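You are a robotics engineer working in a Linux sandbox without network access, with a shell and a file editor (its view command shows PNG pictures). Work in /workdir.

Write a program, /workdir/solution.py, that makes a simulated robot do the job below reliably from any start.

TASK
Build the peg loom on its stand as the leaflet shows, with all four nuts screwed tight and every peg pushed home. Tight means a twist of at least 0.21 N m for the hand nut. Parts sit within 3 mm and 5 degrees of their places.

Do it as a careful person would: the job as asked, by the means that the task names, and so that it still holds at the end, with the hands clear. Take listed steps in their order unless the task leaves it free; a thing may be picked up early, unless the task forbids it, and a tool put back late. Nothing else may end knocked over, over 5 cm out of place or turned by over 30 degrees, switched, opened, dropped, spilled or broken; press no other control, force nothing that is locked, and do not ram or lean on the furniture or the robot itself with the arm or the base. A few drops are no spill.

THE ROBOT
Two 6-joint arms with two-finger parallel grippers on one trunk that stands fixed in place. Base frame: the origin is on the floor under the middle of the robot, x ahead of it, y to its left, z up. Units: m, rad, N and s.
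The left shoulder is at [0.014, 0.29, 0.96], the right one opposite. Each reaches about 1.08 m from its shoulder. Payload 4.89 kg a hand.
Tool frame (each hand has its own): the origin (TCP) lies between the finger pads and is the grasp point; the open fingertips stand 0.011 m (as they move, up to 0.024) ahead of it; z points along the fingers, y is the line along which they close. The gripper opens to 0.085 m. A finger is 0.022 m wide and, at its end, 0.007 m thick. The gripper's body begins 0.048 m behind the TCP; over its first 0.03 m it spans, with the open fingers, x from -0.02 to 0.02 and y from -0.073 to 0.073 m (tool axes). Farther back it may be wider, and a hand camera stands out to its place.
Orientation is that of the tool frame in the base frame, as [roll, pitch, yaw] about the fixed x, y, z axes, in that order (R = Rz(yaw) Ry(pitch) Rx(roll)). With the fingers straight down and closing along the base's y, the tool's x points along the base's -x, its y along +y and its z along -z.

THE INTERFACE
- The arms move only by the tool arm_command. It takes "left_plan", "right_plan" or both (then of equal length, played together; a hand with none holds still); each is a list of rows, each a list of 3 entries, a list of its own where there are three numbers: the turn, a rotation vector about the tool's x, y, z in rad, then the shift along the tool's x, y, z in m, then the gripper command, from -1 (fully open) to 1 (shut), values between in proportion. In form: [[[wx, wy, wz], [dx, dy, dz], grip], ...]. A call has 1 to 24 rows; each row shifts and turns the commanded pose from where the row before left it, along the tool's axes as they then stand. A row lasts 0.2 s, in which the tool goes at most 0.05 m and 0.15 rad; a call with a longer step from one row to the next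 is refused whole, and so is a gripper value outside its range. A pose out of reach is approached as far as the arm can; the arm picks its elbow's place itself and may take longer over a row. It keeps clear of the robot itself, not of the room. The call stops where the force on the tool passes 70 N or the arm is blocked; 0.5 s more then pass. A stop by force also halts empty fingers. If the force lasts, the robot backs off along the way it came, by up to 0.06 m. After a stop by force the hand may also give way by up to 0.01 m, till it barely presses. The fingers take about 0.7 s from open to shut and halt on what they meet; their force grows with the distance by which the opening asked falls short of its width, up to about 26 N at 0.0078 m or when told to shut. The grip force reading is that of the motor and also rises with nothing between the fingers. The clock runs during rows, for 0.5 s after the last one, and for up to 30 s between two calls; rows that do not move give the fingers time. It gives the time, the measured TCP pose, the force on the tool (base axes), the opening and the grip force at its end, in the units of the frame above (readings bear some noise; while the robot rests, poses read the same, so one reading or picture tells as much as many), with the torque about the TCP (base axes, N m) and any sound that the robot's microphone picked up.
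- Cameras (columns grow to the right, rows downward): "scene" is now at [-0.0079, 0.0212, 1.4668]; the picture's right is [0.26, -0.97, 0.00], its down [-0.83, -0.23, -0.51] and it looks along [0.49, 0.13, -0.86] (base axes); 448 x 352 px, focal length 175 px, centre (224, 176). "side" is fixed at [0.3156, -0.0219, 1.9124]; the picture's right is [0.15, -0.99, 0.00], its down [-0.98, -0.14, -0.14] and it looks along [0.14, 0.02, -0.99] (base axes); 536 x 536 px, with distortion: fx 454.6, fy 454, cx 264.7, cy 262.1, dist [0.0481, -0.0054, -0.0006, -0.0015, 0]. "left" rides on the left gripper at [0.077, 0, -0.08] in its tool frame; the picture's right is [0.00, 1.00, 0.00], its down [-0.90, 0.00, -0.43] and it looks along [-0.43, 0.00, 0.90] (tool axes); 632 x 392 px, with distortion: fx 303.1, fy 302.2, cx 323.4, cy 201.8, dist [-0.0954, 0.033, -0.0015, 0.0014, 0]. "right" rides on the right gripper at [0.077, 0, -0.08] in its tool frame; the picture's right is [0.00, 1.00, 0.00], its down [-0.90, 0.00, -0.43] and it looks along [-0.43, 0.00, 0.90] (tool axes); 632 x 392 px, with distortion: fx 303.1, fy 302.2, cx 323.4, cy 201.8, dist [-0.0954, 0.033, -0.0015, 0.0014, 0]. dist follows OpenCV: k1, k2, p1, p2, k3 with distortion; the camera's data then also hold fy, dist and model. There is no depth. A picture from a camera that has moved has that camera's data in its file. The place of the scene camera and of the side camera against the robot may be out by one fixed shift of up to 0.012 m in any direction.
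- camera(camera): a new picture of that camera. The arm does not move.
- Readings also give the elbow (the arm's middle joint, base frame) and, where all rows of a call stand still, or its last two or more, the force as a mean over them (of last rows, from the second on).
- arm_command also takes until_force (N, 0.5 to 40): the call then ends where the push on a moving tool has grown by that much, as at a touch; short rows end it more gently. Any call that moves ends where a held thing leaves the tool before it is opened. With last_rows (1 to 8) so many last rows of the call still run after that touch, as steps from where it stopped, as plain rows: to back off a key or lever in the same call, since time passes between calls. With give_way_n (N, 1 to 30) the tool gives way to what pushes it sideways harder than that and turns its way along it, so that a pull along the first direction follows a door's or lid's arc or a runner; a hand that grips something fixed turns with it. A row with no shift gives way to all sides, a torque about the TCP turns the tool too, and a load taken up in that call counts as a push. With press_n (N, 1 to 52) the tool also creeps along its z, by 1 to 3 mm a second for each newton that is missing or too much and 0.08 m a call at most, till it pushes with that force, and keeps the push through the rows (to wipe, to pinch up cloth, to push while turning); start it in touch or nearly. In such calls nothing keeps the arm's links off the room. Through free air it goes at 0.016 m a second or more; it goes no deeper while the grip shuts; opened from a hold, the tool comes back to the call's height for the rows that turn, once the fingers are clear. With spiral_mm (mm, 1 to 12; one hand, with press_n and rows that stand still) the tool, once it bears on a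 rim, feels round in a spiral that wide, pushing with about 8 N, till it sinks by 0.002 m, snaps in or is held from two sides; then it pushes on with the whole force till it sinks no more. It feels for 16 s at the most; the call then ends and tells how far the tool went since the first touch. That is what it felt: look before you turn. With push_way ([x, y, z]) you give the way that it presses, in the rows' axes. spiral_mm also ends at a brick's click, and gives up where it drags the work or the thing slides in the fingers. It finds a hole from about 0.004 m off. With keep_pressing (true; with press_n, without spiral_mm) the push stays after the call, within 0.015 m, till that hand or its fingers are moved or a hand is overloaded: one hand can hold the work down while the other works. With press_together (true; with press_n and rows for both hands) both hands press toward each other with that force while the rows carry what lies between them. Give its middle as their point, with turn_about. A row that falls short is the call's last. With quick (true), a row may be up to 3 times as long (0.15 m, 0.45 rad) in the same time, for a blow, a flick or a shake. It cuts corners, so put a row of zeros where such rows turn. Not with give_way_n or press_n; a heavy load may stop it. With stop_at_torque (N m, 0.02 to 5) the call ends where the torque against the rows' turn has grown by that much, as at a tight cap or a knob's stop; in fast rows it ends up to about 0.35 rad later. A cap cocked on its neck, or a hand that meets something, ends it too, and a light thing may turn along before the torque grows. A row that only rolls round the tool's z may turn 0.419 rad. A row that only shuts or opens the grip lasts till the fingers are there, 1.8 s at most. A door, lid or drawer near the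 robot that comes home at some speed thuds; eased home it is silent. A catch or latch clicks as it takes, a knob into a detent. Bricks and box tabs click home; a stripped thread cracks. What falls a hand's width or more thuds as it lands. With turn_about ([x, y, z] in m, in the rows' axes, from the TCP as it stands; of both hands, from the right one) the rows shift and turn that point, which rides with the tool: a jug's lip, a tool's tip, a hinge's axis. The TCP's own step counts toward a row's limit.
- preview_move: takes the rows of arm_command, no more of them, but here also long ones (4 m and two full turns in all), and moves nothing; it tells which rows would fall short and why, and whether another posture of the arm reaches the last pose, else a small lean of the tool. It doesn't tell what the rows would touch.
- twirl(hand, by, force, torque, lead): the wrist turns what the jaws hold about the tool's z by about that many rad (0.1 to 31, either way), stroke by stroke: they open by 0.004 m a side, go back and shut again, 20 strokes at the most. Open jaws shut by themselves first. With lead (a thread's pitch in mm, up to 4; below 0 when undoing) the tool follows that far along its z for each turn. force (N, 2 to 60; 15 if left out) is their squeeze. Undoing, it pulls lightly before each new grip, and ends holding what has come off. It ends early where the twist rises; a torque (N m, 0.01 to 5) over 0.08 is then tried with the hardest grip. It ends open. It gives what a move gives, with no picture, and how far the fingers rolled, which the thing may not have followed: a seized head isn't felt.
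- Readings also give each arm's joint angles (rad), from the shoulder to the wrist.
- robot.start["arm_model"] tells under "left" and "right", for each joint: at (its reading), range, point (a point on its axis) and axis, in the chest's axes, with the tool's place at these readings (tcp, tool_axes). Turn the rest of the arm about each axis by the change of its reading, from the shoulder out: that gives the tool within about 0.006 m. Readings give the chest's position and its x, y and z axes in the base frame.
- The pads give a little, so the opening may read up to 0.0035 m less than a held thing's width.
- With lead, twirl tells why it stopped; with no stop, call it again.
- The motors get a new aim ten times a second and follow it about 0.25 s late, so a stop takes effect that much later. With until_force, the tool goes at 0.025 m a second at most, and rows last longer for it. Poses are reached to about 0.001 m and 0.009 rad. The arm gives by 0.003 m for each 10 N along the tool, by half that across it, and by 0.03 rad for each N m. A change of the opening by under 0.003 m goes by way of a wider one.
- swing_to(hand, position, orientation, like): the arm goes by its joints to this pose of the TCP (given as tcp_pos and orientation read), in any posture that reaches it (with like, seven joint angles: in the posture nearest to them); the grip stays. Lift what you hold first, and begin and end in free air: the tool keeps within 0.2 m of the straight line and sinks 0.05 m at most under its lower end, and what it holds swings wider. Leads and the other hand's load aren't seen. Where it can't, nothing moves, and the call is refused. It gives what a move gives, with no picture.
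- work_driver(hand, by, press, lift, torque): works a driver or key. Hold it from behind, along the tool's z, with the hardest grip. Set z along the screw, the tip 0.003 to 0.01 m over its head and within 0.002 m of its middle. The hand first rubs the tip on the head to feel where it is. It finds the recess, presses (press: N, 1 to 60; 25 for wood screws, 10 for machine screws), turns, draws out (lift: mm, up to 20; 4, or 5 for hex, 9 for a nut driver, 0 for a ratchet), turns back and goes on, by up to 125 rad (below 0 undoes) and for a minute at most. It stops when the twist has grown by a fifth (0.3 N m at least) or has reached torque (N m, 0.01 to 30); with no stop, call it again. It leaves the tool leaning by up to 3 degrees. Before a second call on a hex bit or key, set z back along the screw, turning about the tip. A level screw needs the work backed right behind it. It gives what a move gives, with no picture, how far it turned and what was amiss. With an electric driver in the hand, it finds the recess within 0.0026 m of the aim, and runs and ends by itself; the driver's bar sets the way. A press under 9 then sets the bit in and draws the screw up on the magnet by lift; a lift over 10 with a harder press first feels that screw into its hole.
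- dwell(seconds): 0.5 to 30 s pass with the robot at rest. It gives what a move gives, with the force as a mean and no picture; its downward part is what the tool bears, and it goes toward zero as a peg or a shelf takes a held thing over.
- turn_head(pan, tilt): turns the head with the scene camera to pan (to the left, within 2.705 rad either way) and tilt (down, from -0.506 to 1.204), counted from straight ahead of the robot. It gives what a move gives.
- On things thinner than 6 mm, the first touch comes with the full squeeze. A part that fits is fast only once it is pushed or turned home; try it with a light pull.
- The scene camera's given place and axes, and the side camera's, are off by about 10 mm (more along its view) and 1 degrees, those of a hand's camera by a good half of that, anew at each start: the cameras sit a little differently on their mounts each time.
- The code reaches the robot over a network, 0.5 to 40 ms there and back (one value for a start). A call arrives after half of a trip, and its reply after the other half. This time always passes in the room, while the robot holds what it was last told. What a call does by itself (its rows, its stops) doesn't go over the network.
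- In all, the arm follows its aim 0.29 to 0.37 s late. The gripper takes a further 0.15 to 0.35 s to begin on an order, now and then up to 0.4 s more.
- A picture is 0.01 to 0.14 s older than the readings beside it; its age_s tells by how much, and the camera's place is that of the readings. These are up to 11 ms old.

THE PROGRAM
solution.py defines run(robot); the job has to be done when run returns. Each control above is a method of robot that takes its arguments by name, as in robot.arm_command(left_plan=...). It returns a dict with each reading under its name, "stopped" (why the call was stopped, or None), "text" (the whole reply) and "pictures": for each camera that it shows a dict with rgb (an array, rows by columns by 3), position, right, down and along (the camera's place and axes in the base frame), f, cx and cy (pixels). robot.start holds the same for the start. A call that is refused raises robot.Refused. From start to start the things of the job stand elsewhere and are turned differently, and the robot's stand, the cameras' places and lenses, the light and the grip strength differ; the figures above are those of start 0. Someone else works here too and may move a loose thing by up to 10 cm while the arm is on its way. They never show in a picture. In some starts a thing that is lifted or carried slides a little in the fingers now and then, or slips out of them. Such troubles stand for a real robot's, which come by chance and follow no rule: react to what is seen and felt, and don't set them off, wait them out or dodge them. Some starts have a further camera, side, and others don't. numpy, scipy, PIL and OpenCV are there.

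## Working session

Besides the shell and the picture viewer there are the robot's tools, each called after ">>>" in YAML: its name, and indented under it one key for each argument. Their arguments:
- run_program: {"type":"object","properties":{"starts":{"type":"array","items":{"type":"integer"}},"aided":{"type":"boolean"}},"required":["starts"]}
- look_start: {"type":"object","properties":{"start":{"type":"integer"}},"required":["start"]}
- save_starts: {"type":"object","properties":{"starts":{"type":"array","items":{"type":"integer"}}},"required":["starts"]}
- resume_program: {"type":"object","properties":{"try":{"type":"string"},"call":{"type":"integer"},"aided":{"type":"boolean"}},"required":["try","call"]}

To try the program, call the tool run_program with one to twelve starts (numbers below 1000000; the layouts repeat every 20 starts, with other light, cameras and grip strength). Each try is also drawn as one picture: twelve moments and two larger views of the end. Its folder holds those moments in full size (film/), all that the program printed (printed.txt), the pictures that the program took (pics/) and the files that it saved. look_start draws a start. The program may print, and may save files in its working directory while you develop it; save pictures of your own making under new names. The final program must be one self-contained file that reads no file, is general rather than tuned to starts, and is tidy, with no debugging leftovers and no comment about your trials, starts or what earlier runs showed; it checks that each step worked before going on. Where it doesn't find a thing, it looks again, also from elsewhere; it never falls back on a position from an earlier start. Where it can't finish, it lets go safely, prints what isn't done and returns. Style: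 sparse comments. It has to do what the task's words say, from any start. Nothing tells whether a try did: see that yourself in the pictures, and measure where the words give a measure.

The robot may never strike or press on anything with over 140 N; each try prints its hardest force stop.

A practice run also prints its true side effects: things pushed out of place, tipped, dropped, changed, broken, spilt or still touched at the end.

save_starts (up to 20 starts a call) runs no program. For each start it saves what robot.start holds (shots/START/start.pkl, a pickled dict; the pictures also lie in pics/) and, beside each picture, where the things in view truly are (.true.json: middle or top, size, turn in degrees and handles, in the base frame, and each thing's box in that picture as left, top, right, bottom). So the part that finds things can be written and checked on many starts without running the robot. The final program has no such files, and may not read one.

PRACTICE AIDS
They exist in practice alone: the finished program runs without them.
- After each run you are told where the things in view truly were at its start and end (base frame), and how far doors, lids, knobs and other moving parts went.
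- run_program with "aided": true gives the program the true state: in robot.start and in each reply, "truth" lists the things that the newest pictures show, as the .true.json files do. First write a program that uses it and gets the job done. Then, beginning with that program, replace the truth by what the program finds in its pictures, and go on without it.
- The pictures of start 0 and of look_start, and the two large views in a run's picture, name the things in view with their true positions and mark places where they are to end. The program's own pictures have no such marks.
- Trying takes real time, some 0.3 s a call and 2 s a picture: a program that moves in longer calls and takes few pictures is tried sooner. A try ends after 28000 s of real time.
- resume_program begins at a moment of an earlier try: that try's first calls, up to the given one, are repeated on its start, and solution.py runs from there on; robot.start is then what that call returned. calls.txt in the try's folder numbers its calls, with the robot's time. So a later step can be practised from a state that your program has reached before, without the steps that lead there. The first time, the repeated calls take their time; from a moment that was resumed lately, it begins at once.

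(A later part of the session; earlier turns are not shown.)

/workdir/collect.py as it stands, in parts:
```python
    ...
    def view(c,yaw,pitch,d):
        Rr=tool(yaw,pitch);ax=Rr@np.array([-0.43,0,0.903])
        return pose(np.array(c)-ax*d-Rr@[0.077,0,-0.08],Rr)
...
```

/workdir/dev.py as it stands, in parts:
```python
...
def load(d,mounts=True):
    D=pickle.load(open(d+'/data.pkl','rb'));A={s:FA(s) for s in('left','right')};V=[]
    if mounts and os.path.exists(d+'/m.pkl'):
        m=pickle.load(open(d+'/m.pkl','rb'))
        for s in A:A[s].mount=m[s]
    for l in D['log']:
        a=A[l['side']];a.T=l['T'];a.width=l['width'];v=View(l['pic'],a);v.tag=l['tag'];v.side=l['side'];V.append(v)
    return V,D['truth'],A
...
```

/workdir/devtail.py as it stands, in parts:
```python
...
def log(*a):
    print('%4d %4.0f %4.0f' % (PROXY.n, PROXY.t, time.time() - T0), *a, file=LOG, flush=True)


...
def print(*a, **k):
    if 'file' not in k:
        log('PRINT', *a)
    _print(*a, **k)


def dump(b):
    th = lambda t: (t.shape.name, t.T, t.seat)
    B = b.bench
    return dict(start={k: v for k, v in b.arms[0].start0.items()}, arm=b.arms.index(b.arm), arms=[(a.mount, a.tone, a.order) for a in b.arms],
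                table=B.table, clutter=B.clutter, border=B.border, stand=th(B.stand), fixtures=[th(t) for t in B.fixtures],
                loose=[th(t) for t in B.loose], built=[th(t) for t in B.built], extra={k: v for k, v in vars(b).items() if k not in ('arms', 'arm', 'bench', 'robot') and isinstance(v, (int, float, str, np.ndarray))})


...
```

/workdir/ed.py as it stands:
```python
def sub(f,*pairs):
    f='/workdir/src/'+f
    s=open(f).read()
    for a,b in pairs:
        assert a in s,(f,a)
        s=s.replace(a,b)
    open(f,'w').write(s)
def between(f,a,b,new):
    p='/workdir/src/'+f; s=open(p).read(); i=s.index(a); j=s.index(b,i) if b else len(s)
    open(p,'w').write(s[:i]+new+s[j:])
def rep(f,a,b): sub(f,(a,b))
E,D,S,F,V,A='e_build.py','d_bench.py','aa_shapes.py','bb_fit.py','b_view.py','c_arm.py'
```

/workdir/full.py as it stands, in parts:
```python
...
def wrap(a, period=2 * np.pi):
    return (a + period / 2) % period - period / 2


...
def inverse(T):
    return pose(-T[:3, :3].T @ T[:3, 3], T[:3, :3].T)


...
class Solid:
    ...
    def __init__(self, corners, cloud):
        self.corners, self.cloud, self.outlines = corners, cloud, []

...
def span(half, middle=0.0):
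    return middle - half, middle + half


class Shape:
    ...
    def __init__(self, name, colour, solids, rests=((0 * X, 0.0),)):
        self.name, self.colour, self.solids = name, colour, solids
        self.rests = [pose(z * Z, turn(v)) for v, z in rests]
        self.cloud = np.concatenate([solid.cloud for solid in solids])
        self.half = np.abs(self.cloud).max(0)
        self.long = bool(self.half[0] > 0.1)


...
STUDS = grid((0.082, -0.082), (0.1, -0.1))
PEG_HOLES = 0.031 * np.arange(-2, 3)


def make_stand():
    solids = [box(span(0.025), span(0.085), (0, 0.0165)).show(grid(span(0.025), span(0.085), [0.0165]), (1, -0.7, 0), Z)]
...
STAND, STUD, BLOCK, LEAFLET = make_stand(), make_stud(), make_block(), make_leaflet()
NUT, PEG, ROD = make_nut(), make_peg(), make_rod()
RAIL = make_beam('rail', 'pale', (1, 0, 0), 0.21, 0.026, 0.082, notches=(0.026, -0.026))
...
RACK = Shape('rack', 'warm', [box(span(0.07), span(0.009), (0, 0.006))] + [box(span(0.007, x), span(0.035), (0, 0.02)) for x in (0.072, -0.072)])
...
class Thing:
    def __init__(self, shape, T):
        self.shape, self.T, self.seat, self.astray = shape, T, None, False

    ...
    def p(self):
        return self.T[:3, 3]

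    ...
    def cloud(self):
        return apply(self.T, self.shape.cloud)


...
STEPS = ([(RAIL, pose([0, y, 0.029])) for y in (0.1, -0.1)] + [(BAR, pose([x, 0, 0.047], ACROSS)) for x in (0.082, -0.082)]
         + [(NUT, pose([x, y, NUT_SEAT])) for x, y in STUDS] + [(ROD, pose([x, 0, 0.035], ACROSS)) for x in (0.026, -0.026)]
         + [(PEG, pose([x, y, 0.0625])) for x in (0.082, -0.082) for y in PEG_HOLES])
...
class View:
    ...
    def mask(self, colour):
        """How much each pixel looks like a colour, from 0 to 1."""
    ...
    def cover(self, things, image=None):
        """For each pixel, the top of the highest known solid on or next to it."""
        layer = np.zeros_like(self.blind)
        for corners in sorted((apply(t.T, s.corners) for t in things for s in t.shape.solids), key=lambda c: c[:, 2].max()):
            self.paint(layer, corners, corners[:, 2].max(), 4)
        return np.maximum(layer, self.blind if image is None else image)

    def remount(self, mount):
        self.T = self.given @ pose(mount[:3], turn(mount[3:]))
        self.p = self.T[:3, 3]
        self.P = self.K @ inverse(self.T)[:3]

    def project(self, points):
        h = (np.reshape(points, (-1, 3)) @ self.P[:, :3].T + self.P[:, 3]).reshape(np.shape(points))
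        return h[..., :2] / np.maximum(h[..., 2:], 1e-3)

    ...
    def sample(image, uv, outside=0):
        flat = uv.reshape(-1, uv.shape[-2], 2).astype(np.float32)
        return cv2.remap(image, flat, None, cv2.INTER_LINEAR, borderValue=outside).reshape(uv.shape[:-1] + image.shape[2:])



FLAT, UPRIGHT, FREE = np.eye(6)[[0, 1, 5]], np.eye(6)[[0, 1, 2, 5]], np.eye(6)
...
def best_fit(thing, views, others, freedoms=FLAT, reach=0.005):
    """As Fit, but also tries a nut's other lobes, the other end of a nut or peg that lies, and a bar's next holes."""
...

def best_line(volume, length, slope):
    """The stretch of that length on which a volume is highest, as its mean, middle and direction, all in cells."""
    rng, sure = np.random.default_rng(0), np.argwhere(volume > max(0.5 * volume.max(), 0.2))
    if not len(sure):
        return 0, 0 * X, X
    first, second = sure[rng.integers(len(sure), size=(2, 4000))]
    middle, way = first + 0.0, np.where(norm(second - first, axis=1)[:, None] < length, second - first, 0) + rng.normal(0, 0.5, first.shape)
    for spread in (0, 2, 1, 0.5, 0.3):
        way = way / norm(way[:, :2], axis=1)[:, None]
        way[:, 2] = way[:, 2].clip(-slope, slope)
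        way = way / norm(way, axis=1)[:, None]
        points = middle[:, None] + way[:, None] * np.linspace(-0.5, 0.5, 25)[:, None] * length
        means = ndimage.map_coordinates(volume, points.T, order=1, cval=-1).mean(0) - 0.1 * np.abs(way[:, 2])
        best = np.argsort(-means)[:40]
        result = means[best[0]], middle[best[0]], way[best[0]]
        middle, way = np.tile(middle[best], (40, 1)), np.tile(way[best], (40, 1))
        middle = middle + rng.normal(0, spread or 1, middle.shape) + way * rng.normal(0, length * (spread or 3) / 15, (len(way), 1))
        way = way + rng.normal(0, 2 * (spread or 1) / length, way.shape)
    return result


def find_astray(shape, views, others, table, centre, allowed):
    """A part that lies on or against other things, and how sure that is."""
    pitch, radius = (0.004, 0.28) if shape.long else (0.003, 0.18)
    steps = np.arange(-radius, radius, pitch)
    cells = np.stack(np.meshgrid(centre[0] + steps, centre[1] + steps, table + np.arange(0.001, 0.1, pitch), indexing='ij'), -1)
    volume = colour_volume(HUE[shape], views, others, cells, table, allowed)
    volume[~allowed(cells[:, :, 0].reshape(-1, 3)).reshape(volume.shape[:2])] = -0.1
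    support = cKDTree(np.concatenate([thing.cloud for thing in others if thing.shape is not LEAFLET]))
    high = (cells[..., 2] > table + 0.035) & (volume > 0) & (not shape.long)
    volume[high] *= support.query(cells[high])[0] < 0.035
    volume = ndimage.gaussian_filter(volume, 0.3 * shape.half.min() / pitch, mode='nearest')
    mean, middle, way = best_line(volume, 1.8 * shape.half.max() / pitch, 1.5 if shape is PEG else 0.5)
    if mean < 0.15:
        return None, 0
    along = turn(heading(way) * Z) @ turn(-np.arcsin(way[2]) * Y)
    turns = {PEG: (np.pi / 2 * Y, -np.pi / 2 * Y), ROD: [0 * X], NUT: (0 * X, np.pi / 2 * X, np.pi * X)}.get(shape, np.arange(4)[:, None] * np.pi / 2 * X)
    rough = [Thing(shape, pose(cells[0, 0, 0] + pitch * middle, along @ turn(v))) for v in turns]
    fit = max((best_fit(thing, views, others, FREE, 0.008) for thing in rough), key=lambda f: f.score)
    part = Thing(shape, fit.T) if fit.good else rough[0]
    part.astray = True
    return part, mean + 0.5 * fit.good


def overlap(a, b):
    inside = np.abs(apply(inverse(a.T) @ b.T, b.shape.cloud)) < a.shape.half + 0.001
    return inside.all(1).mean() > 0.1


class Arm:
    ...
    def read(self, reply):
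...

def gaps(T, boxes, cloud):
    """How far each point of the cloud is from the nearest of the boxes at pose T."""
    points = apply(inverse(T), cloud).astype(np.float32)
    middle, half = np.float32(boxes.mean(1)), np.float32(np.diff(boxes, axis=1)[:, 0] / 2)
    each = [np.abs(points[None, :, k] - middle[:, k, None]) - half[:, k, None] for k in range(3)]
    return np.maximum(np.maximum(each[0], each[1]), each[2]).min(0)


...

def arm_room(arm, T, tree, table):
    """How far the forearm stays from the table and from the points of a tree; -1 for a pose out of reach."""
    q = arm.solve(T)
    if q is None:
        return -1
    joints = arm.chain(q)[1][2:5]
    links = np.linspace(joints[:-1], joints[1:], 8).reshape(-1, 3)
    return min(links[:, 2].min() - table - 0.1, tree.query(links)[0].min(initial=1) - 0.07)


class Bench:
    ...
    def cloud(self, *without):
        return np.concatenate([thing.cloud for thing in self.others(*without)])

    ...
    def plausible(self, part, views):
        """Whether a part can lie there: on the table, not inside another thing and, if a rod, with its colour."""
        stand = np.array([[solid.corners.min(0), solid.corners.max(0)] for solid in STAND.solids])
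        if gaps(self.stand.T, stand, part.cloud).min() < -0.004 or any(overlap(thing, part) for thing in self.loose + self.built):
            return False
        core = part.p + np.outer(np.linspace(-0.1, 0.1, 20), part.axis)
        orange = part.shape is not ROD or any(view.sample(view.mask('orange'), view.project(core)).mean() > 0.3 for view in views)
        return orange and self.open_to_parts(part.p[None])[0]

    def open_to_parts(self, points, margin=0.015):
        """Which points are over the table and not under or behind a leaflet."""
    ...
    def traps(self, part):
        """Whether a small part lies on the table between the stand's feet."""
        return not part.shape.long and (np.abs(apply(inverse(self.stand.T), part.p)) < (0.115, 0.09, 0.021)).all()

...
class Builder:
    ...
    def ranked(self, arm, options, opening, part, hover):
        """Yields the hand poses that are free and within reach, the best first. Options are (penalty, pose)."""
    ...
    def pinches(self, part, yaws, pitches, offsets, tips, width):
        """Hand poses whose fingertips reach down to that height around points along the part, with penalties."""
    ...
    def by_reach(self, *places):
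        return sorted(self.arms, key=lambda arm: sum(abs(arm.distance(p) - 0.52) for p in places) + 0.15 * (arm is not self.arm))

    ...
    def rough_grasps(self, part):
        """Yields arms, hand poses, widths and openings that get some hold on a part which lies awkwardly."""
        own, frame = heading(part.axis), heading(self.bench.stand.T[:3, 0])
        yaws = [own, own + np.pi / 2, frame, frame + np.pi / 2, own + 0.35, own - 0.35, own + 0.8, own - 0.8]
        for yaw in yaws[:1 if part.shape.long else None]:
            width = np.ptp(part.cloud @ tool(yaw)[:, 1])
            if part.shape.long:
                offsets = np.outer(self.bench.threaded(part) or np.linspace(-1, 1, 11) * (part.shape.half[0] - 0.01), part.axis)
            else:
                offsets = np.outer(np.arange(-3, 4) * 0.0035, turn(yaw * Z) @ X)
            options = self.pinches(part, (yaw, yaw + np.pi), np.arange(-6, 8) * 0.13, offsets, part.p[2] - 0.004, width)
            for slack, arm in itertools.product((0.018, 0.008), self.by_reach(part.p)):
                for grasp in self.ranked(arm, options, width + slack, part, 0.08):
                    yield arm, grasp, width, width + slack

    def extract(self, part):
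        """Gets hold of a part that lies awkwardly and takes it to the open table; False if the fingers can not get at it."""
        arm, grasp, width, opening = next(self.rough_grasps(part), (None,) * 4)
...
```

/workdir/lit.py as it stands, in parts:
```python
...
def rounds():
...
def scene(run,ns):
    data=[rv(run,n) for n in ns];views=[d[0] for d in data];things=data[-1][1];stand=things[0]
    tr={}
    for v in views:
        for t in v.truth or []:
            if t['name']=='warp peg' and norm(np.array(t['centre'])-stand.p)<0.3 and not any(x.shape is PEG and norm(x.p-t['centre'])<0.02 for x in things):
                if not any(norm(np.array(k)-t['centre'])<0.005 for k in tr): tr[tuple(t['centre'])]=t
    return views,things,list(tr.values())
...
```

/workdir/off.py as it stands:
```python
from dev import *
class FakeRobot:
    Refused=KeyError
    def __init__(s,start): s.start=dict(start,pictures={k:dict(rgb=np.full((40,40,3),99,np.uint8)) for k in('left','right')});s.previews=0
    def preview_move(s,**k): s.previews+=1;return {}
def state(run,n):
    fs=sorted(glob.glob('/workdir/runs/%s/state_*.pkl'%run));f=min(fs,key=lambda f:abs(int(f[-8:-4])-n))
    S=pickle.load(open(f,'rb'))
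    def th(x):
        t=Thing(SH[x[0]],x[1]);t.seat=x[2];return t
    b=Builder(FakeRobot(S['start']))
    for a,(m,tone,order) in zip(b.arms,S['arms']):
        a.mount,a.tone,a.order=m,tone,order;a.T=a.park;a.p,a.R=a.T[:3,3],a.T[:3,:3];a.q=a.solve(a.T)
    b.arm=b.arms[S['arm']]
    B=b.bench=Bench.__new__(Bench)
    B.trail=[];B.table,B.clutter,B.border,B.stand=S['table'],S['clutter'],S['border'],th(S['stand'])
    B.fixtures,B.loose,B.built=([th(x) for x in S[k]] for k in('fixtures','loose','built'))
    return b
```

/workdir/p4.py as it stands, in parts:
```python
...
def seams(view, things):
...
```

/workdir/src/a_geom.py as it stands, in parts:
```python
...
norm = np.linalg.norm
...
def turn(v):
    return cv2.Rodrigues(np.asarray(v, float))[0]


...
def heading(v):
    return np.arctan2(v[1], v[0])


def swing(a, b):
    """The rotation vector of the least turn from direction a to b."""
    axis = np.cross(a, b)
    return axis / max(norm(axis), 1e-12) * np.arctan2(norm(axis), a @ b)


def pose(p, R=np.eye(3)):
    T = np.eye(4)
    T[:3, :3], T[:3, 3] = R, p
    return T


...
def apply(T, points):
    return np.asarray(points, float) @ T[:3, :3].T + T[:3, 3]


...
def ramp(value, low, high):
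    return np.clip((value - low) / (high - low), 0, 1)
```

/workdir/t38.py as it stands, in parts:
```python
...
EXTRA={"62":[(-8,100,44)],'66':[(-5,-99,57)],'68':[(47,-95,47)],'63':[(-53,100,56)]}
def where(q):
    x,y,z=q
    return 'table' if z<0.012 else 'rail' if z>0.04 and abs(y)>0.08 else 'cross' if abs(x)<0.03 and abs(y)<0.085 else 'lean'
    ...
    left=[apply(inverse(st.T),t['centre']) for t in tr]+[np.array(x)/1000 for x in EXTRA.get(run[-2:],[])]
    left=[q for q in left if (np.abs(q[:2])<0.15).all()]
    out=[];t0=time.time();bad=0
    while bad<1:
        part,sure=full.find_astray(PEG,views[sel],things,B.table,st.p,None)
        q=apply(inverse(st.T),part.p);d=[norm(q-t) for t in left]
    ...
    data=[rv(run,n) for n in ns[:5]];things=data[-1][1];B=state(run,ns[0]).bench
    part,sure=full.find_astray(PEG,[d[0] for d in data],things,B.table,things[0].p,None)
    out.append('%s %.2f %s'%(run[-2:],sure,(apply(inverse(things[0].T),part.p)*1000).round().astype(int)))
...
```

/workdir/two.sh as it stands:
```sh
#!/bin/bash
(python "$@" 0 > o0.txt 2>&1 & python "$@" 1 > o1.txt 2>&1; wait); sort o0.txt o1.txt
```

```bash
cd /workdir; cat > e11.py <<'E'
from ed import *
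rep(S,"""        self.long = bool(""","""        self.boxes = np.array([[solid.corners.min(0), solid.corners.max(0)] for solid in solids])
        self.long = bool(""")
rep(D,"""        stand = np.array([[solid.corners.min(0), solid.corners.max(0)] for solid in STAND.solids])
        if gaps(self.stand.T, stand, part.cloud)""","""        if gaps(self.stand.T, STAND.boxes, part.cloud)""")
s=open('src/'+D).read();i=s.index('def gaps(');j=s.index('def arm_room(')
geo=s[i:j];open('src/'+D,'w').write(s[:i]+s[j:])
open('src/a_geom.py','a').write('\n\n'+geo.rstrip()+'\n')
rep(V,'''    def remount(self, mount):''','''    def seams(self, things):
        """Where the known things have their edges; small ones count as a whole."""
        image = np.float32(self.cover([thing for thing in things if thing.shape in (PEG, NUT, RACK)]) > 0)
        for corners in (apply(t.T, s.corners) for t in things for s in t.shape.solids if t.shape is not LEAFLET):
            for points in (corners, corners[corners[:, 2] > corners[:, 2].max() - 1e-4]):
                cv2.polylines(image, [cv2.convexHull(self.project(points).round().clip(-20000, 20000).astype(np.int32))], True, 1, 2)
        return image

    def remount(self, mount):''')
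rep(F,'''def find_astray(shape''','''def peg_votes(view, cover, seams, middles, axes, reach):
    """For each pose of a peg, how many points on its outline show an edge of its own, and how many could."""
    unit = lambda v: v / (norm(v, axis=-1)[..., None] + 1e-9)
    sight, axes = unit(middles - view.p)[:, None], axes[:, None]
    side = unit(np.cross(axes, sight))
    ahead, (along, radius, end) = np.cross(sight, side), PEG_RIM.T[..., None]
    rim = middles[:, None] + along * axes + radius * side + 0.0045 * end * ahead * np.abs((axes * sight).sum(2))[..., None]
    inner, on, outer, beyond = (view.project(rim + k * reach * (np.sign(radius) * side + end * ahead)) for k in (-1, 0, 1, 3))
    a, b, c = (np.log(view.sample(view.plain, uv, 1) + 0.05) for uv in (inner, outer, beyond))
    visible, tan = view.sample(cover, inner, 9) < rim[..., 2] + 0.003, view.sample(view.mask('tan'), inner)
    edge, known = tan * ramp(np.minimum(norm(a - b, axis=2), norm(a - 2 * b + c, axis=2)), 0.06, 0.22), view.sample(seams, on)
    return (visible * (edge * (1 - known) - 0.5 * (1 - tan))).sum(1), (visible * (1 - edge * known)).sum(1)


def best_peg(views, others, table, hints):
    """The pose of a peg, on the loom's wood or at one of the hints, whose outline the views show best, and how well."""
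    rng, layers = np.random.default_rng(0), [(view, view.cover(others), view.seams(others)) for view in views]
    axes = rng.normal(0, 1, (120000, 3)) * rng.choice([(1, 1, 0), (1, 1, 0), (1, 1, 0.7), (0, 0, 1)], 120000)
    axes /= norm(axes, axis=1)[:, None]
    wood = np.concatenate([thing.cloud for thing in others if thing.shape in (STAND, RAIL)])
    middles = rng.choice(wood, len(axes)) + rng.uniform(-0.008, 0.008, axes.shape) * (1, 1, 0) + np.outer(0.0065 + 0.013 * np.abs(axes[:, 2]), Z)
    if len(hints):
        middles[::4] = rng.choice(hints, len(axes) // 4) + rng.normal(0, 0.002, axes[::4].shape)
    for keep, spread in ((600, 0.002), (300, 0.0015), (100, 0.001), (50, 0.0007), (50, 0.0004), (1, 0)):
        core = (middles[:, None] + axes[:, None] * [[-0.015], [-0.005], [0.013]]).reshape(-1, 3)
        room = np.min([gaps(thing.T, thing.shape.boxes, core) for thing in others if thing.shape is not LEAFLET] + [core[:, 2] - table], axis=0)
        resting = np.abs((room.reshape(-1, 3) - (0.0039, 0.0065, 0.006)).min(1) - 0.0005) < 0.0025
        middles, axes = middles[resting][:32000], axes[resting][:32000]
        votes, count = np.sum([peg_votes(*layer, middles, axes, max(spread, 0.0012)) for layer in layers], axis=0)
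        scores = votes / (count + len(PEG_RIM))
        best = np.tile(np.argsort(-scores)[:keep], 6000 // keep)
        middles = middles[best] + rng.normal(0, spread, (6000, 3)) + axes[best] * rng.normal(0, 2 * spread, (6000, 1))
        axes = axes[best] * np.where(rng.random((6000, 1)) < 100 * spread, -1, 1) + rng.normal(0, 80 * spread, (6000, 3))
        axes /= norm(axes, axis=1)[:, None]
    return pose(middles[0], turn(swing(Z, axes[0]))), scores.max()


def find_astray(shape''')
between(F,"    mean, middle, way = best_line(","def overlap(",'''    if shape is PEG:
        T, score = best_peg(views, others, table, cells[volume > 0.25])
        return Thing(PEG, T, True), score + 0.15 + 0.25 * volume[norm(cells - T[:3, 3], axis=3) < 0.005].max(initial=0)
    mean, middle, way = best_line(volume, 1.8 * shape.half.max() / pitch)
    if mean < 0.15:
        return None, 0
    along = turn(heading(way) * Z) @ turn(-np.arcsin(way[2]) * Y)
    rough = [Thing(shape, pose(cells[0, 0, 0] + pitch * middle, along @ rest[:3, :3])) for rest in shape.rests]
    fit = max((best_fit(thing, views, others, FREE, 0.008) for thing in rough), key=lambda f: f.score)
    return Thing(shape, fit.T if fit.good else rough[0].T, True), mean + 0.5 * fit.good


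''')
rep(F,"def best_line(volume, length, slope):","def best_line(volume, length):")
rep(F,"clip(-slope, slope)","clip(-0.5, 0.5)")
rep(S,"""    def __init__(self, shape, T):
        self.shape, self.T, self.seat, self.astray = shape, T, None, False""","""    def __init__(self, shape, T, astray=False):
        self.shape, self.T, self.seat, self.astray = shape, T, None, astray""")
rep(S,"""PEG_HOLES = 0.031 * np.arange(-2, 3)
""","""PEG_HOLES = 0.031 * np.arange(-2, 3)
PEG_RIM = np.array([(z, side * r, 0) for z, r in ((-0.017, 0.0039), (-0.011, 0.0039), (-0.005, 0.0065), (0.001, 0.005), (0.008, 0.0065), (0.015, 0.0065))
                    for side in (1, -1)] + [(-0.0195, 0, -1), (0.0195, 0, 1)])
""")
E
python e11.py; cat src/a_geom.py | sed -n 20,95p; export OMP_NUM_THREADS=1; sed -i 's/B.table,st.p,None)/B.table,st.p,AL(B))/; s/things\[0\].p,None)/things[0].p,AL(B))/; s/^def where/def AL(B):\n    c=cKDTree(B.clutter[:,:2]);return lambda p:B.open_to_parts(p,-0.01)\&(c.query(p[:,:2])[0]>0.02)\ndef where/; s/(np.abs(q\[:2\])<0.15)/(np.abs(q[:2])<0.19)/; s/ if where(t)!=.table.//' t38.py; ./two.sh t38.py p0.py
```

```text
def turn(v):
    return cv2.Rodrigues(np.asarray(v, float))[0]


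def rotvec(R):
    return Rotation.from_matrix(R).as_rotvec()


def wrap(a, period=2 * np.pi):
    return (a + period / 2) % period - period / 2


def heading(v):
    return np.arctan2(v[1], v[0])


def swing(a, b):
    """The rotation vector of the least turn from direction a to b."""
    axis = np.cross(a, b)
    return axis / max(norm(axis), 1e-12) * np.arctan2(norm(axis), a @ b)


def pose(p, R=np.eye(3)):
    T = np.eye(4)
    T[:3, :3], T[:3, 3] = R, p
    return T


def inverse(T):
    return pose(-T[:3, :3].T @ T[:3, 3], T[:3, :3].T)


def apply(T, points):
    return np.asarray(points, float) @ T[:3, :3].T + T[:3, 3]


def shifted(T, d):
    return pose(T[:3, 3] + d, T[:3, :3])


def backed(T, distance):
    return shifted(T, -distance * T[:3, 2])


def spun(T, angle):
    return pose(T[:3, 3], turn(angle * Z) @ T[:3, :3])


def tool(yaw, pitch=0.0):
    """Fingers down, the camera behind the direction yaw; a positive pitch makes it look down more steeply."""
    return turn(yaw * Z) @ turn((np.pi + pitch) * Y)



def ramp(value, low, high):
    return np.clip((value - low) / (high - low), 0, 1)


def gaps(T, boxes, cloud):
    """How far each point of the cloud is from the nearest of the boxes at pose T."""
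    points = apply(inverse(T), cloud).astype(np.float32)
    middle, half = np.float32(boxes.mean(1)), np.float32(np.diff(boxes, axis=1)[:, 0] / 2)
    each = [np.abs(points[None, :, k] - middle[:, k, None]) - half[:, k, None] for k in range(3)]
    return np.maximum(np.maximum(each[0], each[1]), each[2]).min(0)


def lowest(T, boxes):
    return T[2, 3] + (boxes * T[2, :3]).min(1).sum(1).min()
62 265 14s table 1.18(2); cross 0.95(1); cross 0.65(3); F 0.42 [ 52 -79  34] | MISS rail
62 384 28s cross 0.96(2); table 1.18(2); table 1.15(2); lean 1.10(10); cross 0.95(1); cross 0.85(3); cross 0.76(4); rail 0.55(5); F 0.47 [ 50 -79  34] | MISS
63 256 14s lean 0.83(2); rail 0.63(0); rail 0.51(11); F 0.42 [-28   9  23] | MISS
63 377 6s lean 0.82(2); F 0.78 [-205  -74    8] | MISS cross rail cross cross rail
66 240 14s cross 0.91(3); table 0.94(1); rail 0.77(1); F 0.36 [-50 -86  53] | MISS
66 355 29s table 1.14(1); cross 0.89(1); cross 0.86(2); rail 0.78(1); table 0.97(1); cross 0.84(2); cross 0.75(0); rail 0.78(1); F 0.34 [ 51 -80  34] | MISS
67 283 14s rail 0.83(3); cross 0.74(3); cross 0.66(2); F 0.44 [ 0 91 46] | MISS
67 419 27s table 1.04(2); rail 0.83(2); lean 0.99(2); table 0.96(7); cross 0.72(1); cross 0.61(2); cross 0.59(1); F 0.46 [-51  90  44] | MISS cross
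68 316 13s table 0.85(1); cross 0.67(2); cross 0.67(2); F 0.47 [-50  92  49] | MISS rail
68 435 22s lean 1.06(1); cross 0.83(1); rail 0.81(1); table 0.85(1); cross 0.73(2); cross 0.63(3); F 0.46 [-51  93  44] | MISS
70 332 6s table 1.21(2); F 1.12 [ 53 167  16] | MISS table rail
72 300 3s F 1.06 [-41  50  18] | MISS table rail cross
75 296 9s table 0.87(11); cross 0.70(3); F 0.50 [ 36 -97  44] | MISS
clean 62 0.60 [ 51 -78  36] 66 0.36 [-15 -95  50] 68 0.44 [-41  92  60] 71 0.40 [-50  90  47] 75 0.57 [ 22 -95  55] 74 0.43 [-30  93  56]
clean 63 0.44 [23 91 50] 67 0.44 [-40  90  56] 70 0.61 [22 93 52] 72 0.66 [ 21 -94  52] 78 0.46 [-41  93  59]
```

```bash
cd /workdir; python - <<'E'
from ed import *
rep(F,'''        return Thing(PEG, T, True), score + 0.15 + 0.25 * volume[norm(cells - T[:3, 3], axis=3) < 0.005].max(initial=0)
''','''        sure = score + 0.08 + 0.25 * volume[norm(cells - T[:3, 3], axis=3) < 0.005].max(initial=0)
        return Thing(PEG, T, True) if sure > 0.3 else None, sure
''')
s=open('src/a_geom.py').read().replace('\n\n\n\ndef','\n\n\ndef');open('src/a_geom.py','w').write(s)
E
cat > t40.py <<'E'
from lit import *
from off import state
import full
part_=int(sys.argv[1])
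R=rounds();found=[]
last=[(r,n) for r,n in R if n==[m for q,m in R if q==r][-1] and r[-2:]<'70']
for run,ns in last[part_::2]:
    views,things,tr=scene(run,ns);b=state(run,ns[0]);B=b.bench;st=things[0]
    while True:
        c=cKDTree(B.clutter[:,:2])
        part,sure=find_astray(PEG,views[3:11],things,B.table,st.p,lambda p:B.open_to_parts(p,-0.01)&(c.query(p[:,:2])[0]>0.02))
        if sure<0.5: break
        things=things+[part];found.append((run,ns[0],inverse(st.T)@part.T,sure))
pickle.dump(found,open('found%d.pkl'%part_,'wb'))
E
cat > t41.py <<'E'
from lit import *
from off import state
found=pickle.load(open('found%s.pkl'%sys.argv[1],'rb'))
for run,n,T,sure in found:
    b=state(run,n);B=b.bench;B.loose=[t for t in B.loose if t.shape is not PEG]
    for shape,seat in STEPS[4:8]:
        t=Thing(NUT,B.stand.T@seat);t.seat=seat;B.built.append(t)
    part=Thing(PEG,B.stand.T@T,True);B.loose.append(part);t0=time.time()
    g=next(b.rough_grasps(part),None)
    s='none' if g is None else 'w%.0f open%.0f pitch%.2f yaw%.2f off%.0f'%(g[2]*1000,g[3]*1000,np.arccos(-g[1][2,2]),wrap(heading(g[1][:3,1])-heading(B.stand.T[:3,0]),np.pi),1000*norm((apply(g[1],0.02*Z)-part.p)[:2]))
    print(run[-2:],'%.2f'%sure,(T[:3,3]*1000).round(),T[:3,2].round(1),'trap' if B.traps(part) else '    ',s,'%.0fs'%(time.time()-t0))
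E
export OMP_NUM_THREADS=1; ./two.sh t40.py; ./two.sh t41.py
```

```text
62 0.61 [ -8. 100.  44.] [-1.  -0.   0.3]      w13 open31 pitch0.00 yaw-1.57 off0 1s
62 0.75 [-19. -59.  25.] [-0.1 -1.   0. ]      w13 open31 pitch0.00 yaw-0.08 off0 1s
62 0.86 [  5. -72.  33.] [-0.6  0.6 -0.6]      w13 open21 pitch0.13 yaw0.80 off12 0s
62 0.92 [10. 12. 26.] [ 0.2 -1.  -0.1]      w40 open58 pitch0.00 yaw1.57 off11 1s
62 0.93 [-1. 57. 25.] [ 0.3 -0.9  0.1]      none 2s
62 0.96 [  50. -159.   12.] [ 0.   1.  -0.2]      w13 open31 pitch0.00 yaw-0.05 off3 0s
62 1.16 [-67. -12.   7.] [-0.7 -0.7 -0.1] trap w31 open49 pitch0.26 yaw1.57 off8 1s
62 1.17 [-61.  18.   9.] [0.3 0.9 0. ] trap w39 open57 pitch0.65 yaw1.22 off5 0s
63 0.60 [-53. 100.  56.] [-0. -0.  1.]      w13 open31 pitch0.00 yaw1.05 off11 1s
63 0.61 [ 12. -73.  36.] [ 0.2 -0.5  0.8]      w22 open40 pitch0.65 yaw-0.45 off6 2s
63 0.76 [-18.  33.  24.] [ 0.5 -0.8 -0. ]      w13 open31 pitch0.00 yaw0.57 off0 1s
63 0.80 [-205.  -74.    8.] [0.6 0.8 0.1]      w40 open58 pitch0.00 yaw0.90 off0 1s
63 0.82 [ -8. -27.  24.] [-0.2 -1.   0. ]      w13 open31 pitch0.26 yaw-0.25 off5 0s
63 0.86 [-39.  38.  18.] [-0.   0.1 -1. ] trap w14 open32 pitch0.26 yaw-1.41 off6 1s
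66 0.73 [-16.  67.  22.] [-0. -1.  0.]      w13 open31 pitch0.00 yaw-0.01 off7 1s
66 0.79 [ -5. -99.  56.] [ 0. -0.  1.]      w13 open31 pitch0.00 yaw0.39 off0 2s
66 0.82 [ 1. 99. 59.] [-0. -0.  1.]      w13 open31 pitch0.00 yaw-1.21 off0 1s
66 0.82 [ 2. 32. 24.] [-0.3 -0.9 -0. ]      w39 open57 pitch0.00 yaw1.23 off10 1s
66 0.83 [ 11. -75.  35.] [ 0.3 -0.5  0.8]      none 3s
66 0.86 [30. 36. 21.] [-0.7 -0.7  0.2]      w40 open58 pitch0.52 yaw0.77 off6 1s
66 0.99 [ 14. 172.   8.] [ 0.3 -0.9  0.1]      w13 open31 pitch0.00 yaw0.35 off0 1s
66 1.17 [-64.   6.   8.] [-0.1  1.  -0. ] trap w39 open57 pitch0.52 yaw-1.43 off6 1s
67 0.50 [  2. -48.  23.] [-0.3 -1.  -0.1]      w40 open58 pitch0.13 yaw1.28 off9 0s
67 0.51 [-24.   0.  24.] [-0.4  0.9  0. ]      w13 open31 pitch0.00 yaw0.39 off0 1s
67 0.73 [-27. -33.  22.] [0.5 0.9 0. ]      w13 open31 pitch0.13 yaw-0.52 off1 1s
67 0.80 [48. 96. 46.] [ 1.   0.  -0.1]      w13 open31 pitch0.00 yaw-1.57 off0 1s
67 1.00 [ -82. -133.   10.] [0.8 0.6 0.1]      w35 open53 pitch0.00 yaw0.00 off11 2s
67 1.03 [  48. -153.    7.] [-0.   1.   0.1]      w13 open31 pitch0.00 yaw0.01 off0 1s
67 1.05 [-42. -74.  14.] [-0.9  0.2 -0.5] trap none 2s
68 0.61 [-25. -65.  23.] [ 0.7 -0.7 -0.1]      w13 open21 pitch0.39 yaw0.79 off10 0s
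68 0.71 [ 5. 50. 38.] [-0.1 -0.   1. ]      w13 open31 pitch0.00 yaw-1.29 off11 1s
68 0.80 [  7. -58.  25.] [-0.6 -0.8  0.1]      none 2s
68 0.82 [ 47. -96.  46.] [ 0.7 -0.7 -0.1]      w13 open31 pitch0.00 yaw0.72 off7 0s
68 0.94 [88. 71.  9.] [ 0.9 -0.4  0. ] trap w39 open57 pitch0.00 yaw-0.00 off10 2s
68 1.09 [   0. -132.   17.] [ 0.1 -0.8 -0.6]      w13 open31 pitch0.00 yaw0.08 off11 0s
```

```bash
cd /workdir; python - <<'E'
from ed import *
rep(E,'''            options = self.pinches(part, (yaw, yaw + np.pi), np.arange(-6, 8) * 0.13, offsets, part.p[2] - 0.004, width)
            for slack, arm in itertools.product((0.018, 0.008), self.by_reach(part.p)):
                for grasp in self.ranked(arm, options, width + slack, part, 0.08):
                    yield arm, grasp, width, width + slack
''','''            options = self.pinches(part, (yaw, yaw + np.pi), np.arange(-6, 8) * 0.13, offsets, part.p[2] - 0.004, width)
            for slack, arm in itertools.product((0.018, 0.008), self.by_reach(part.p)):
                jaws = np.array([span(np.array([0.011, (width + slack) / 2, 0.023]))])
                for grasp in self.ranked(arm, options, width + slack, part, 0.08):
                    if part.shape.long or gaps(grasp, jaws, cloud).min() > 0:
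                        yield arm, grasp, width, width + slack
''')
rep(E,"        own, frame = heading(part.axis), heading(self.bench.stand.T[:3, 0])\n","        own, frame, cloud = heading(part.axis), heading(self.bench.stand.T[:3, 0]), self.bench.cloud(part)\n")
s=open('t41.py').read()
s=s.replace("    g=next(b.rough_grasps(part),None)\n","""    g=next(b.rough_grasps(part),None);k=0
    while g is None and k<2:
        k+=1;B.built.remove(min((t for t in B.built if t.shape is ROD),key=lambda t:norm(t.p-part.p)));g=next(b.rough_grasps(part),None)
""").replace("s,'%.0fs'","s,'RODS %d'%k if k else '','%.0fs'")
open('t41.py','w').write(s)
E
export OMP_NUM_THREADS=1; ./two.sh t41.py | grep -v " 1[3-9][0-9]\. "
```

```text
                        ~~~^^^^^^^^^^^^^^^^^^^^^^^^^^^^^^^^^^^^^^^^^^^^^^^^^^^^^^^^^^^^^^^^^^^^^^
                        ~~~^^^^^^^^^^^^^^^^^^^^^^^^^^^^^^^^^^^^^^^^^^^^^^^^^^^^^^^^^^^^^^^^^^^^^^
    k+=1;B.built.remove(min((t for t in B.built if t.shape is ROD),key=lambda t:norm(t.p-part.p)));g=next(b.rough_grasps(part),None)
    k+=1;B.built.remove(min((t for t in B.built if t.shape is ROD),key=lambda t:norm(t.p-part.p)));g=next(b.rough_grasps(part),None)
  File "/workdir/t41.py", line 11, in <module>
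  File "/workdir/t41.py", line 11, in <module>
62 0.61 [ -8. 100.  44.] [-1.  -0.   0.3]      w13 open31 pitch0.00 yaw-1.57 off0  2s
62 0.75 [-19. -59.  25.] [-0.1 -1.   0. ]      w13 open31 pitch0.00 yaw-0.08 off0  2s
62 0.86 [  5. -72.  33.] [-0.6  0.6 -0.6]      w13 open21 pitch0.13 yaw0.80 off12  1s
62 0.92 [10. 12. 26.] [ 0.2 -1.  -0.1]      w40 open58 pitch0.00 yaw1.57 off11  2s
62 0.93 [-1. 57. 25.] [ 0.3 -0.9  0.1]      w13 open31 pitch0.00 yaw0.34 off0 RODS 1 6s
62 0.96 [  50. -159.   12.] [ 0.   1.  -0.2]      w13 open31 pitch0.00 yaw-0.05 off3  1s
62 1.16 [-67. -12.   7.] [-0.7 -0.7 -0.1] trap w31 open49 pitch0.26 yaw1.57 off8  1s
62 1.17 [-61.  18.   9.] [0.3 0.9 0. ] trap w39 open57 pitch0.65 yaw1.22 off5  1s
63 0.60 [-53. 100.  56.] [-0. -0.  1.]      w13 open31 pitch0.00 yaw1.05 off11  1s
63 0.61 [ 12. -73.  36.] [ 0.2 -0.5  0.8]      w13 open31 pitch0.00 yaw0.35 off10 RODS 1 4s
63 0.76 [-18.  33.  24.] [ 0.5 -0.8 -0. ]      w13 open31 pitch0.00 yaw0.57 off0  2s
63 0.80 [-205.  -74.    8.] [0.6 0.8 0.1]      w40 open58 pitch0.00 yaw0.90 off0  2s
63 0.82 [ -8. -27.  24.] [-0.2 -1.   0. ]      w13 open31 pitch0.26 yaw-0.25 off5  0s
63 0.86 [-39.  38.  18.] [-0.   0.1 -1. ] trap w14 open32 pitch0.26 yaw-1.41 off6  1s
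66 0.73 [-16.  67.  22.] [-0. -1.  0.]      w13 open31 pitch0.00 yaw-0.01 off7  1s
66 0.79 [ -5. -99.  56.] [ 0. -0.  1.]      w13 open31 pitch0.00 yaw0.39 off0  2s
66 0.82 [ 1. 99. 59.] [-0. -0.  1.]      w13 open31 pitch0.00 yaw-1.21 off0  2s
66 0.82 [ 2. 32. 24.] [-0.3 -0.9 -0. ]      w39 open57 pitch0.00 yaw1.23 off10  1s
66 0.83 [ 11. -75.  35.] [ 0.3 -0.5  0.8]      w13 open31 pitch0.39 yaw0.54 off14 RODS 1 4s
66 0.86 [30. 36. 21.] [-0.7 -0.7  0.2]      w13 open31 pitch0.13 yaw-0.80 off1 RODS 1 11s
66 1.17 [-64.   6.   8.] [-0.1  1.  -0. ] trap w39 open57 pitch0.52 yaw-1.43 off6  1s
68 0.80 [  7. -58.  25.] [-0.6 -0.8  0.1]      w13 open31 pitch0.00 yaw-0.69 off7 RODS 1 4s
68 0.82 [ 47. -96.  46.] [ 0.7 -0.7 -0.1]      w13 open31 pitch0.00 yaw0.72 off7  0s
68 1.09 [   0. -132.   17.] [ 0.1 -0.8 -0.6]      w13 open31 pitch0.00 yaw0.08 off11  1s
Traceback (most recent call last):
Traceback (most recent call last):
ValueError: min() iterable argument is empty
ValueError: min() iterable argument is empty
```

```bash
cd /workdir; sed -i 's/for shape,seat in STEPS\[4:8\]:/B.loose=[t for t in B.loose if t.shape is not ROD]\n    for shape,seat in [x for x in B.due() if x[0] is not PEG]:/; s/t=Thing(NUT,/t=Thing(shape,/' t41.py; export OMP_NUM_THREADS=1; ./two.sh t41.py | grep -v "[ -]1[3-9][0-9]\. "
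```

```text
62 0.61 [ -8. 100.  44.] [-1.  -0.   0.3]      w13 open31 pitch0.00 yaw-1.57 off0  2s
62 0.75 [-19. -59.  25.] [-0.1 -1.   0. ]      w13 open31 pitch0.00 yaw-0.08 off0 RODS 1 26s
62 0.86 [  5. -72.  33.] [-0.6  0.6 -0.6]      w13 open21 pitch0.78 yaw0.80 off3 RODS 1 4s
62 0.92 [10. 12. 26.] [ 0.2 -1.  -0.1]      w40 open58 pitch0.00 yaw1.57 off11  2s
62 0.93 [-1. 57. 25.] [ 0.3 -0.9  0.1]      w13 open31 pitch0.00 yaw0.34 off0 RODS 2 9s
62 1.16 [-67. -12.   7.] [-0.7 -0.7 -0.1] trap w31 open49 pitch0.26 yaw1.57 off8  1s
62 1.17 [-61.  18.   9.] [0.3 0.9 0. ] trap w39 open57 pitch0.00 yaw1.57 off11  1s
63 0.60 [-53. 100.  56.] [-0. -0.  1.]      w13 open31 pitch0.00 yaw1.05 off11  1s
63 0.61 [ 12. -73.  36.] [ 0.2 -0.5  0.8]      w13 open31 pitch0.00 yaw0.35 off7 RODS 1 5s
63 0.76 [-18.  33.  24.] [ 0.5 -0.8 -0. ]      w37 open55 pitch0.00 yaw-1.57 off10  1s
63 0.80 [-205.  -74.    8.] [0.6 0.8 0.1]      w40 open58 pitch0.00 yaw0.90 off0  2s
63 0.82 [ -8. -27.  24.] [-0.2 -1.   0. ]      w40 open58 pitch0.00 yaw-1.57 off7  2s
63 0.86 [-39.  38.  18.] [-0.   0.1 -1. ] trap w14 open22 pitch0.13 yaw-1.41 off12  1s
66 0.73 [-16.  67.  22.] [-0. -1.  0.]      w13 open31 pitch0.00 yaw-0.01 off7 RODS 1 5s
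66 0.79 [ -5. -99.  56.] [ 0. -0.  1.]      w13 open31 pitch0.00 yaw0.39 off0  2s
66 0.82 [ 1. 99. 59.] [-0. -0.  1.]      w13 open31 pitch0.00 yaw-1.21 off0  2s
66 0.82 [ 2. 32. 24.] [-0.3 -0.9 -0. ]      w39 open57 pitch0.00 yaw-1.57 off0  2s
66 0.83 [ 11. -75.  35.] [ 0.3 -0.5  0.8]      w13 open31 pitch0.65 yaw0.54 off15 RODS 1 4s
66 0.86 [30. 36. 21.] [-0.7 -0.7  0.2]      w13 open31 pitch0.13 yaw-0.80 off1 RODS 1 11s
66 1.17 [-64.   6.   8.] [-0.1  1.  -0. ] trap w40 open58 pitch0.13 yaw-1.57 off9  1s
67 0.50 [  2. -48.  23.] [-0.3 -1.  -0.1]      w13 open21 pitch0.39 yaw-0.29 off4 RODS 1 8s
67 0.51 [-24.   0.  24.] [-0.4  0.9  0. ]      w13 open31 pitch0.00 yaw0.39 off0 RODS 1 45s
67 0.73 [-27. -33.  22.] [0.5 0.9 0. ]      w13 open31 pitch0.13 yaw-0.52 off1 RODS 1 19s
67 0.80 [48. 96. 46.] [ 1.   0.  -0.1]      w13 open31 pitch0.00 yaw-1.57 off0  1s
67 1.05 [-42. -74.  14.] [-0.9  0.2 -0.5] trap none RODS 2 12s
68 0.61 [-25. -65.  23.] [ 0.7 -0.7 -0.1]      w13 open21 pitch0.39 yaw0.79 off10 RODS 1 14s
68 0.71 [ 5. 50. 38.] [-0.1 -0.   1. ]      w13 open31 pitch0.00 yaw-1.29 off3  1s
68 0.80 [  7. -58.  25.] [-0.6 -0.8  0.1]      w13 open31 pitch0.00 yaw-0.69 off10 RODS 1 4s
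68 0.82 [ 47. -96.  46.] [ 0.7 -0.7 -0.1]      w13 open31 pitch0.00 yaw0.72 off7  0s
68 0.94 [88. 71.  9.] [ 0.9 -0.4  0. ] trap none RODS 2 36s
```

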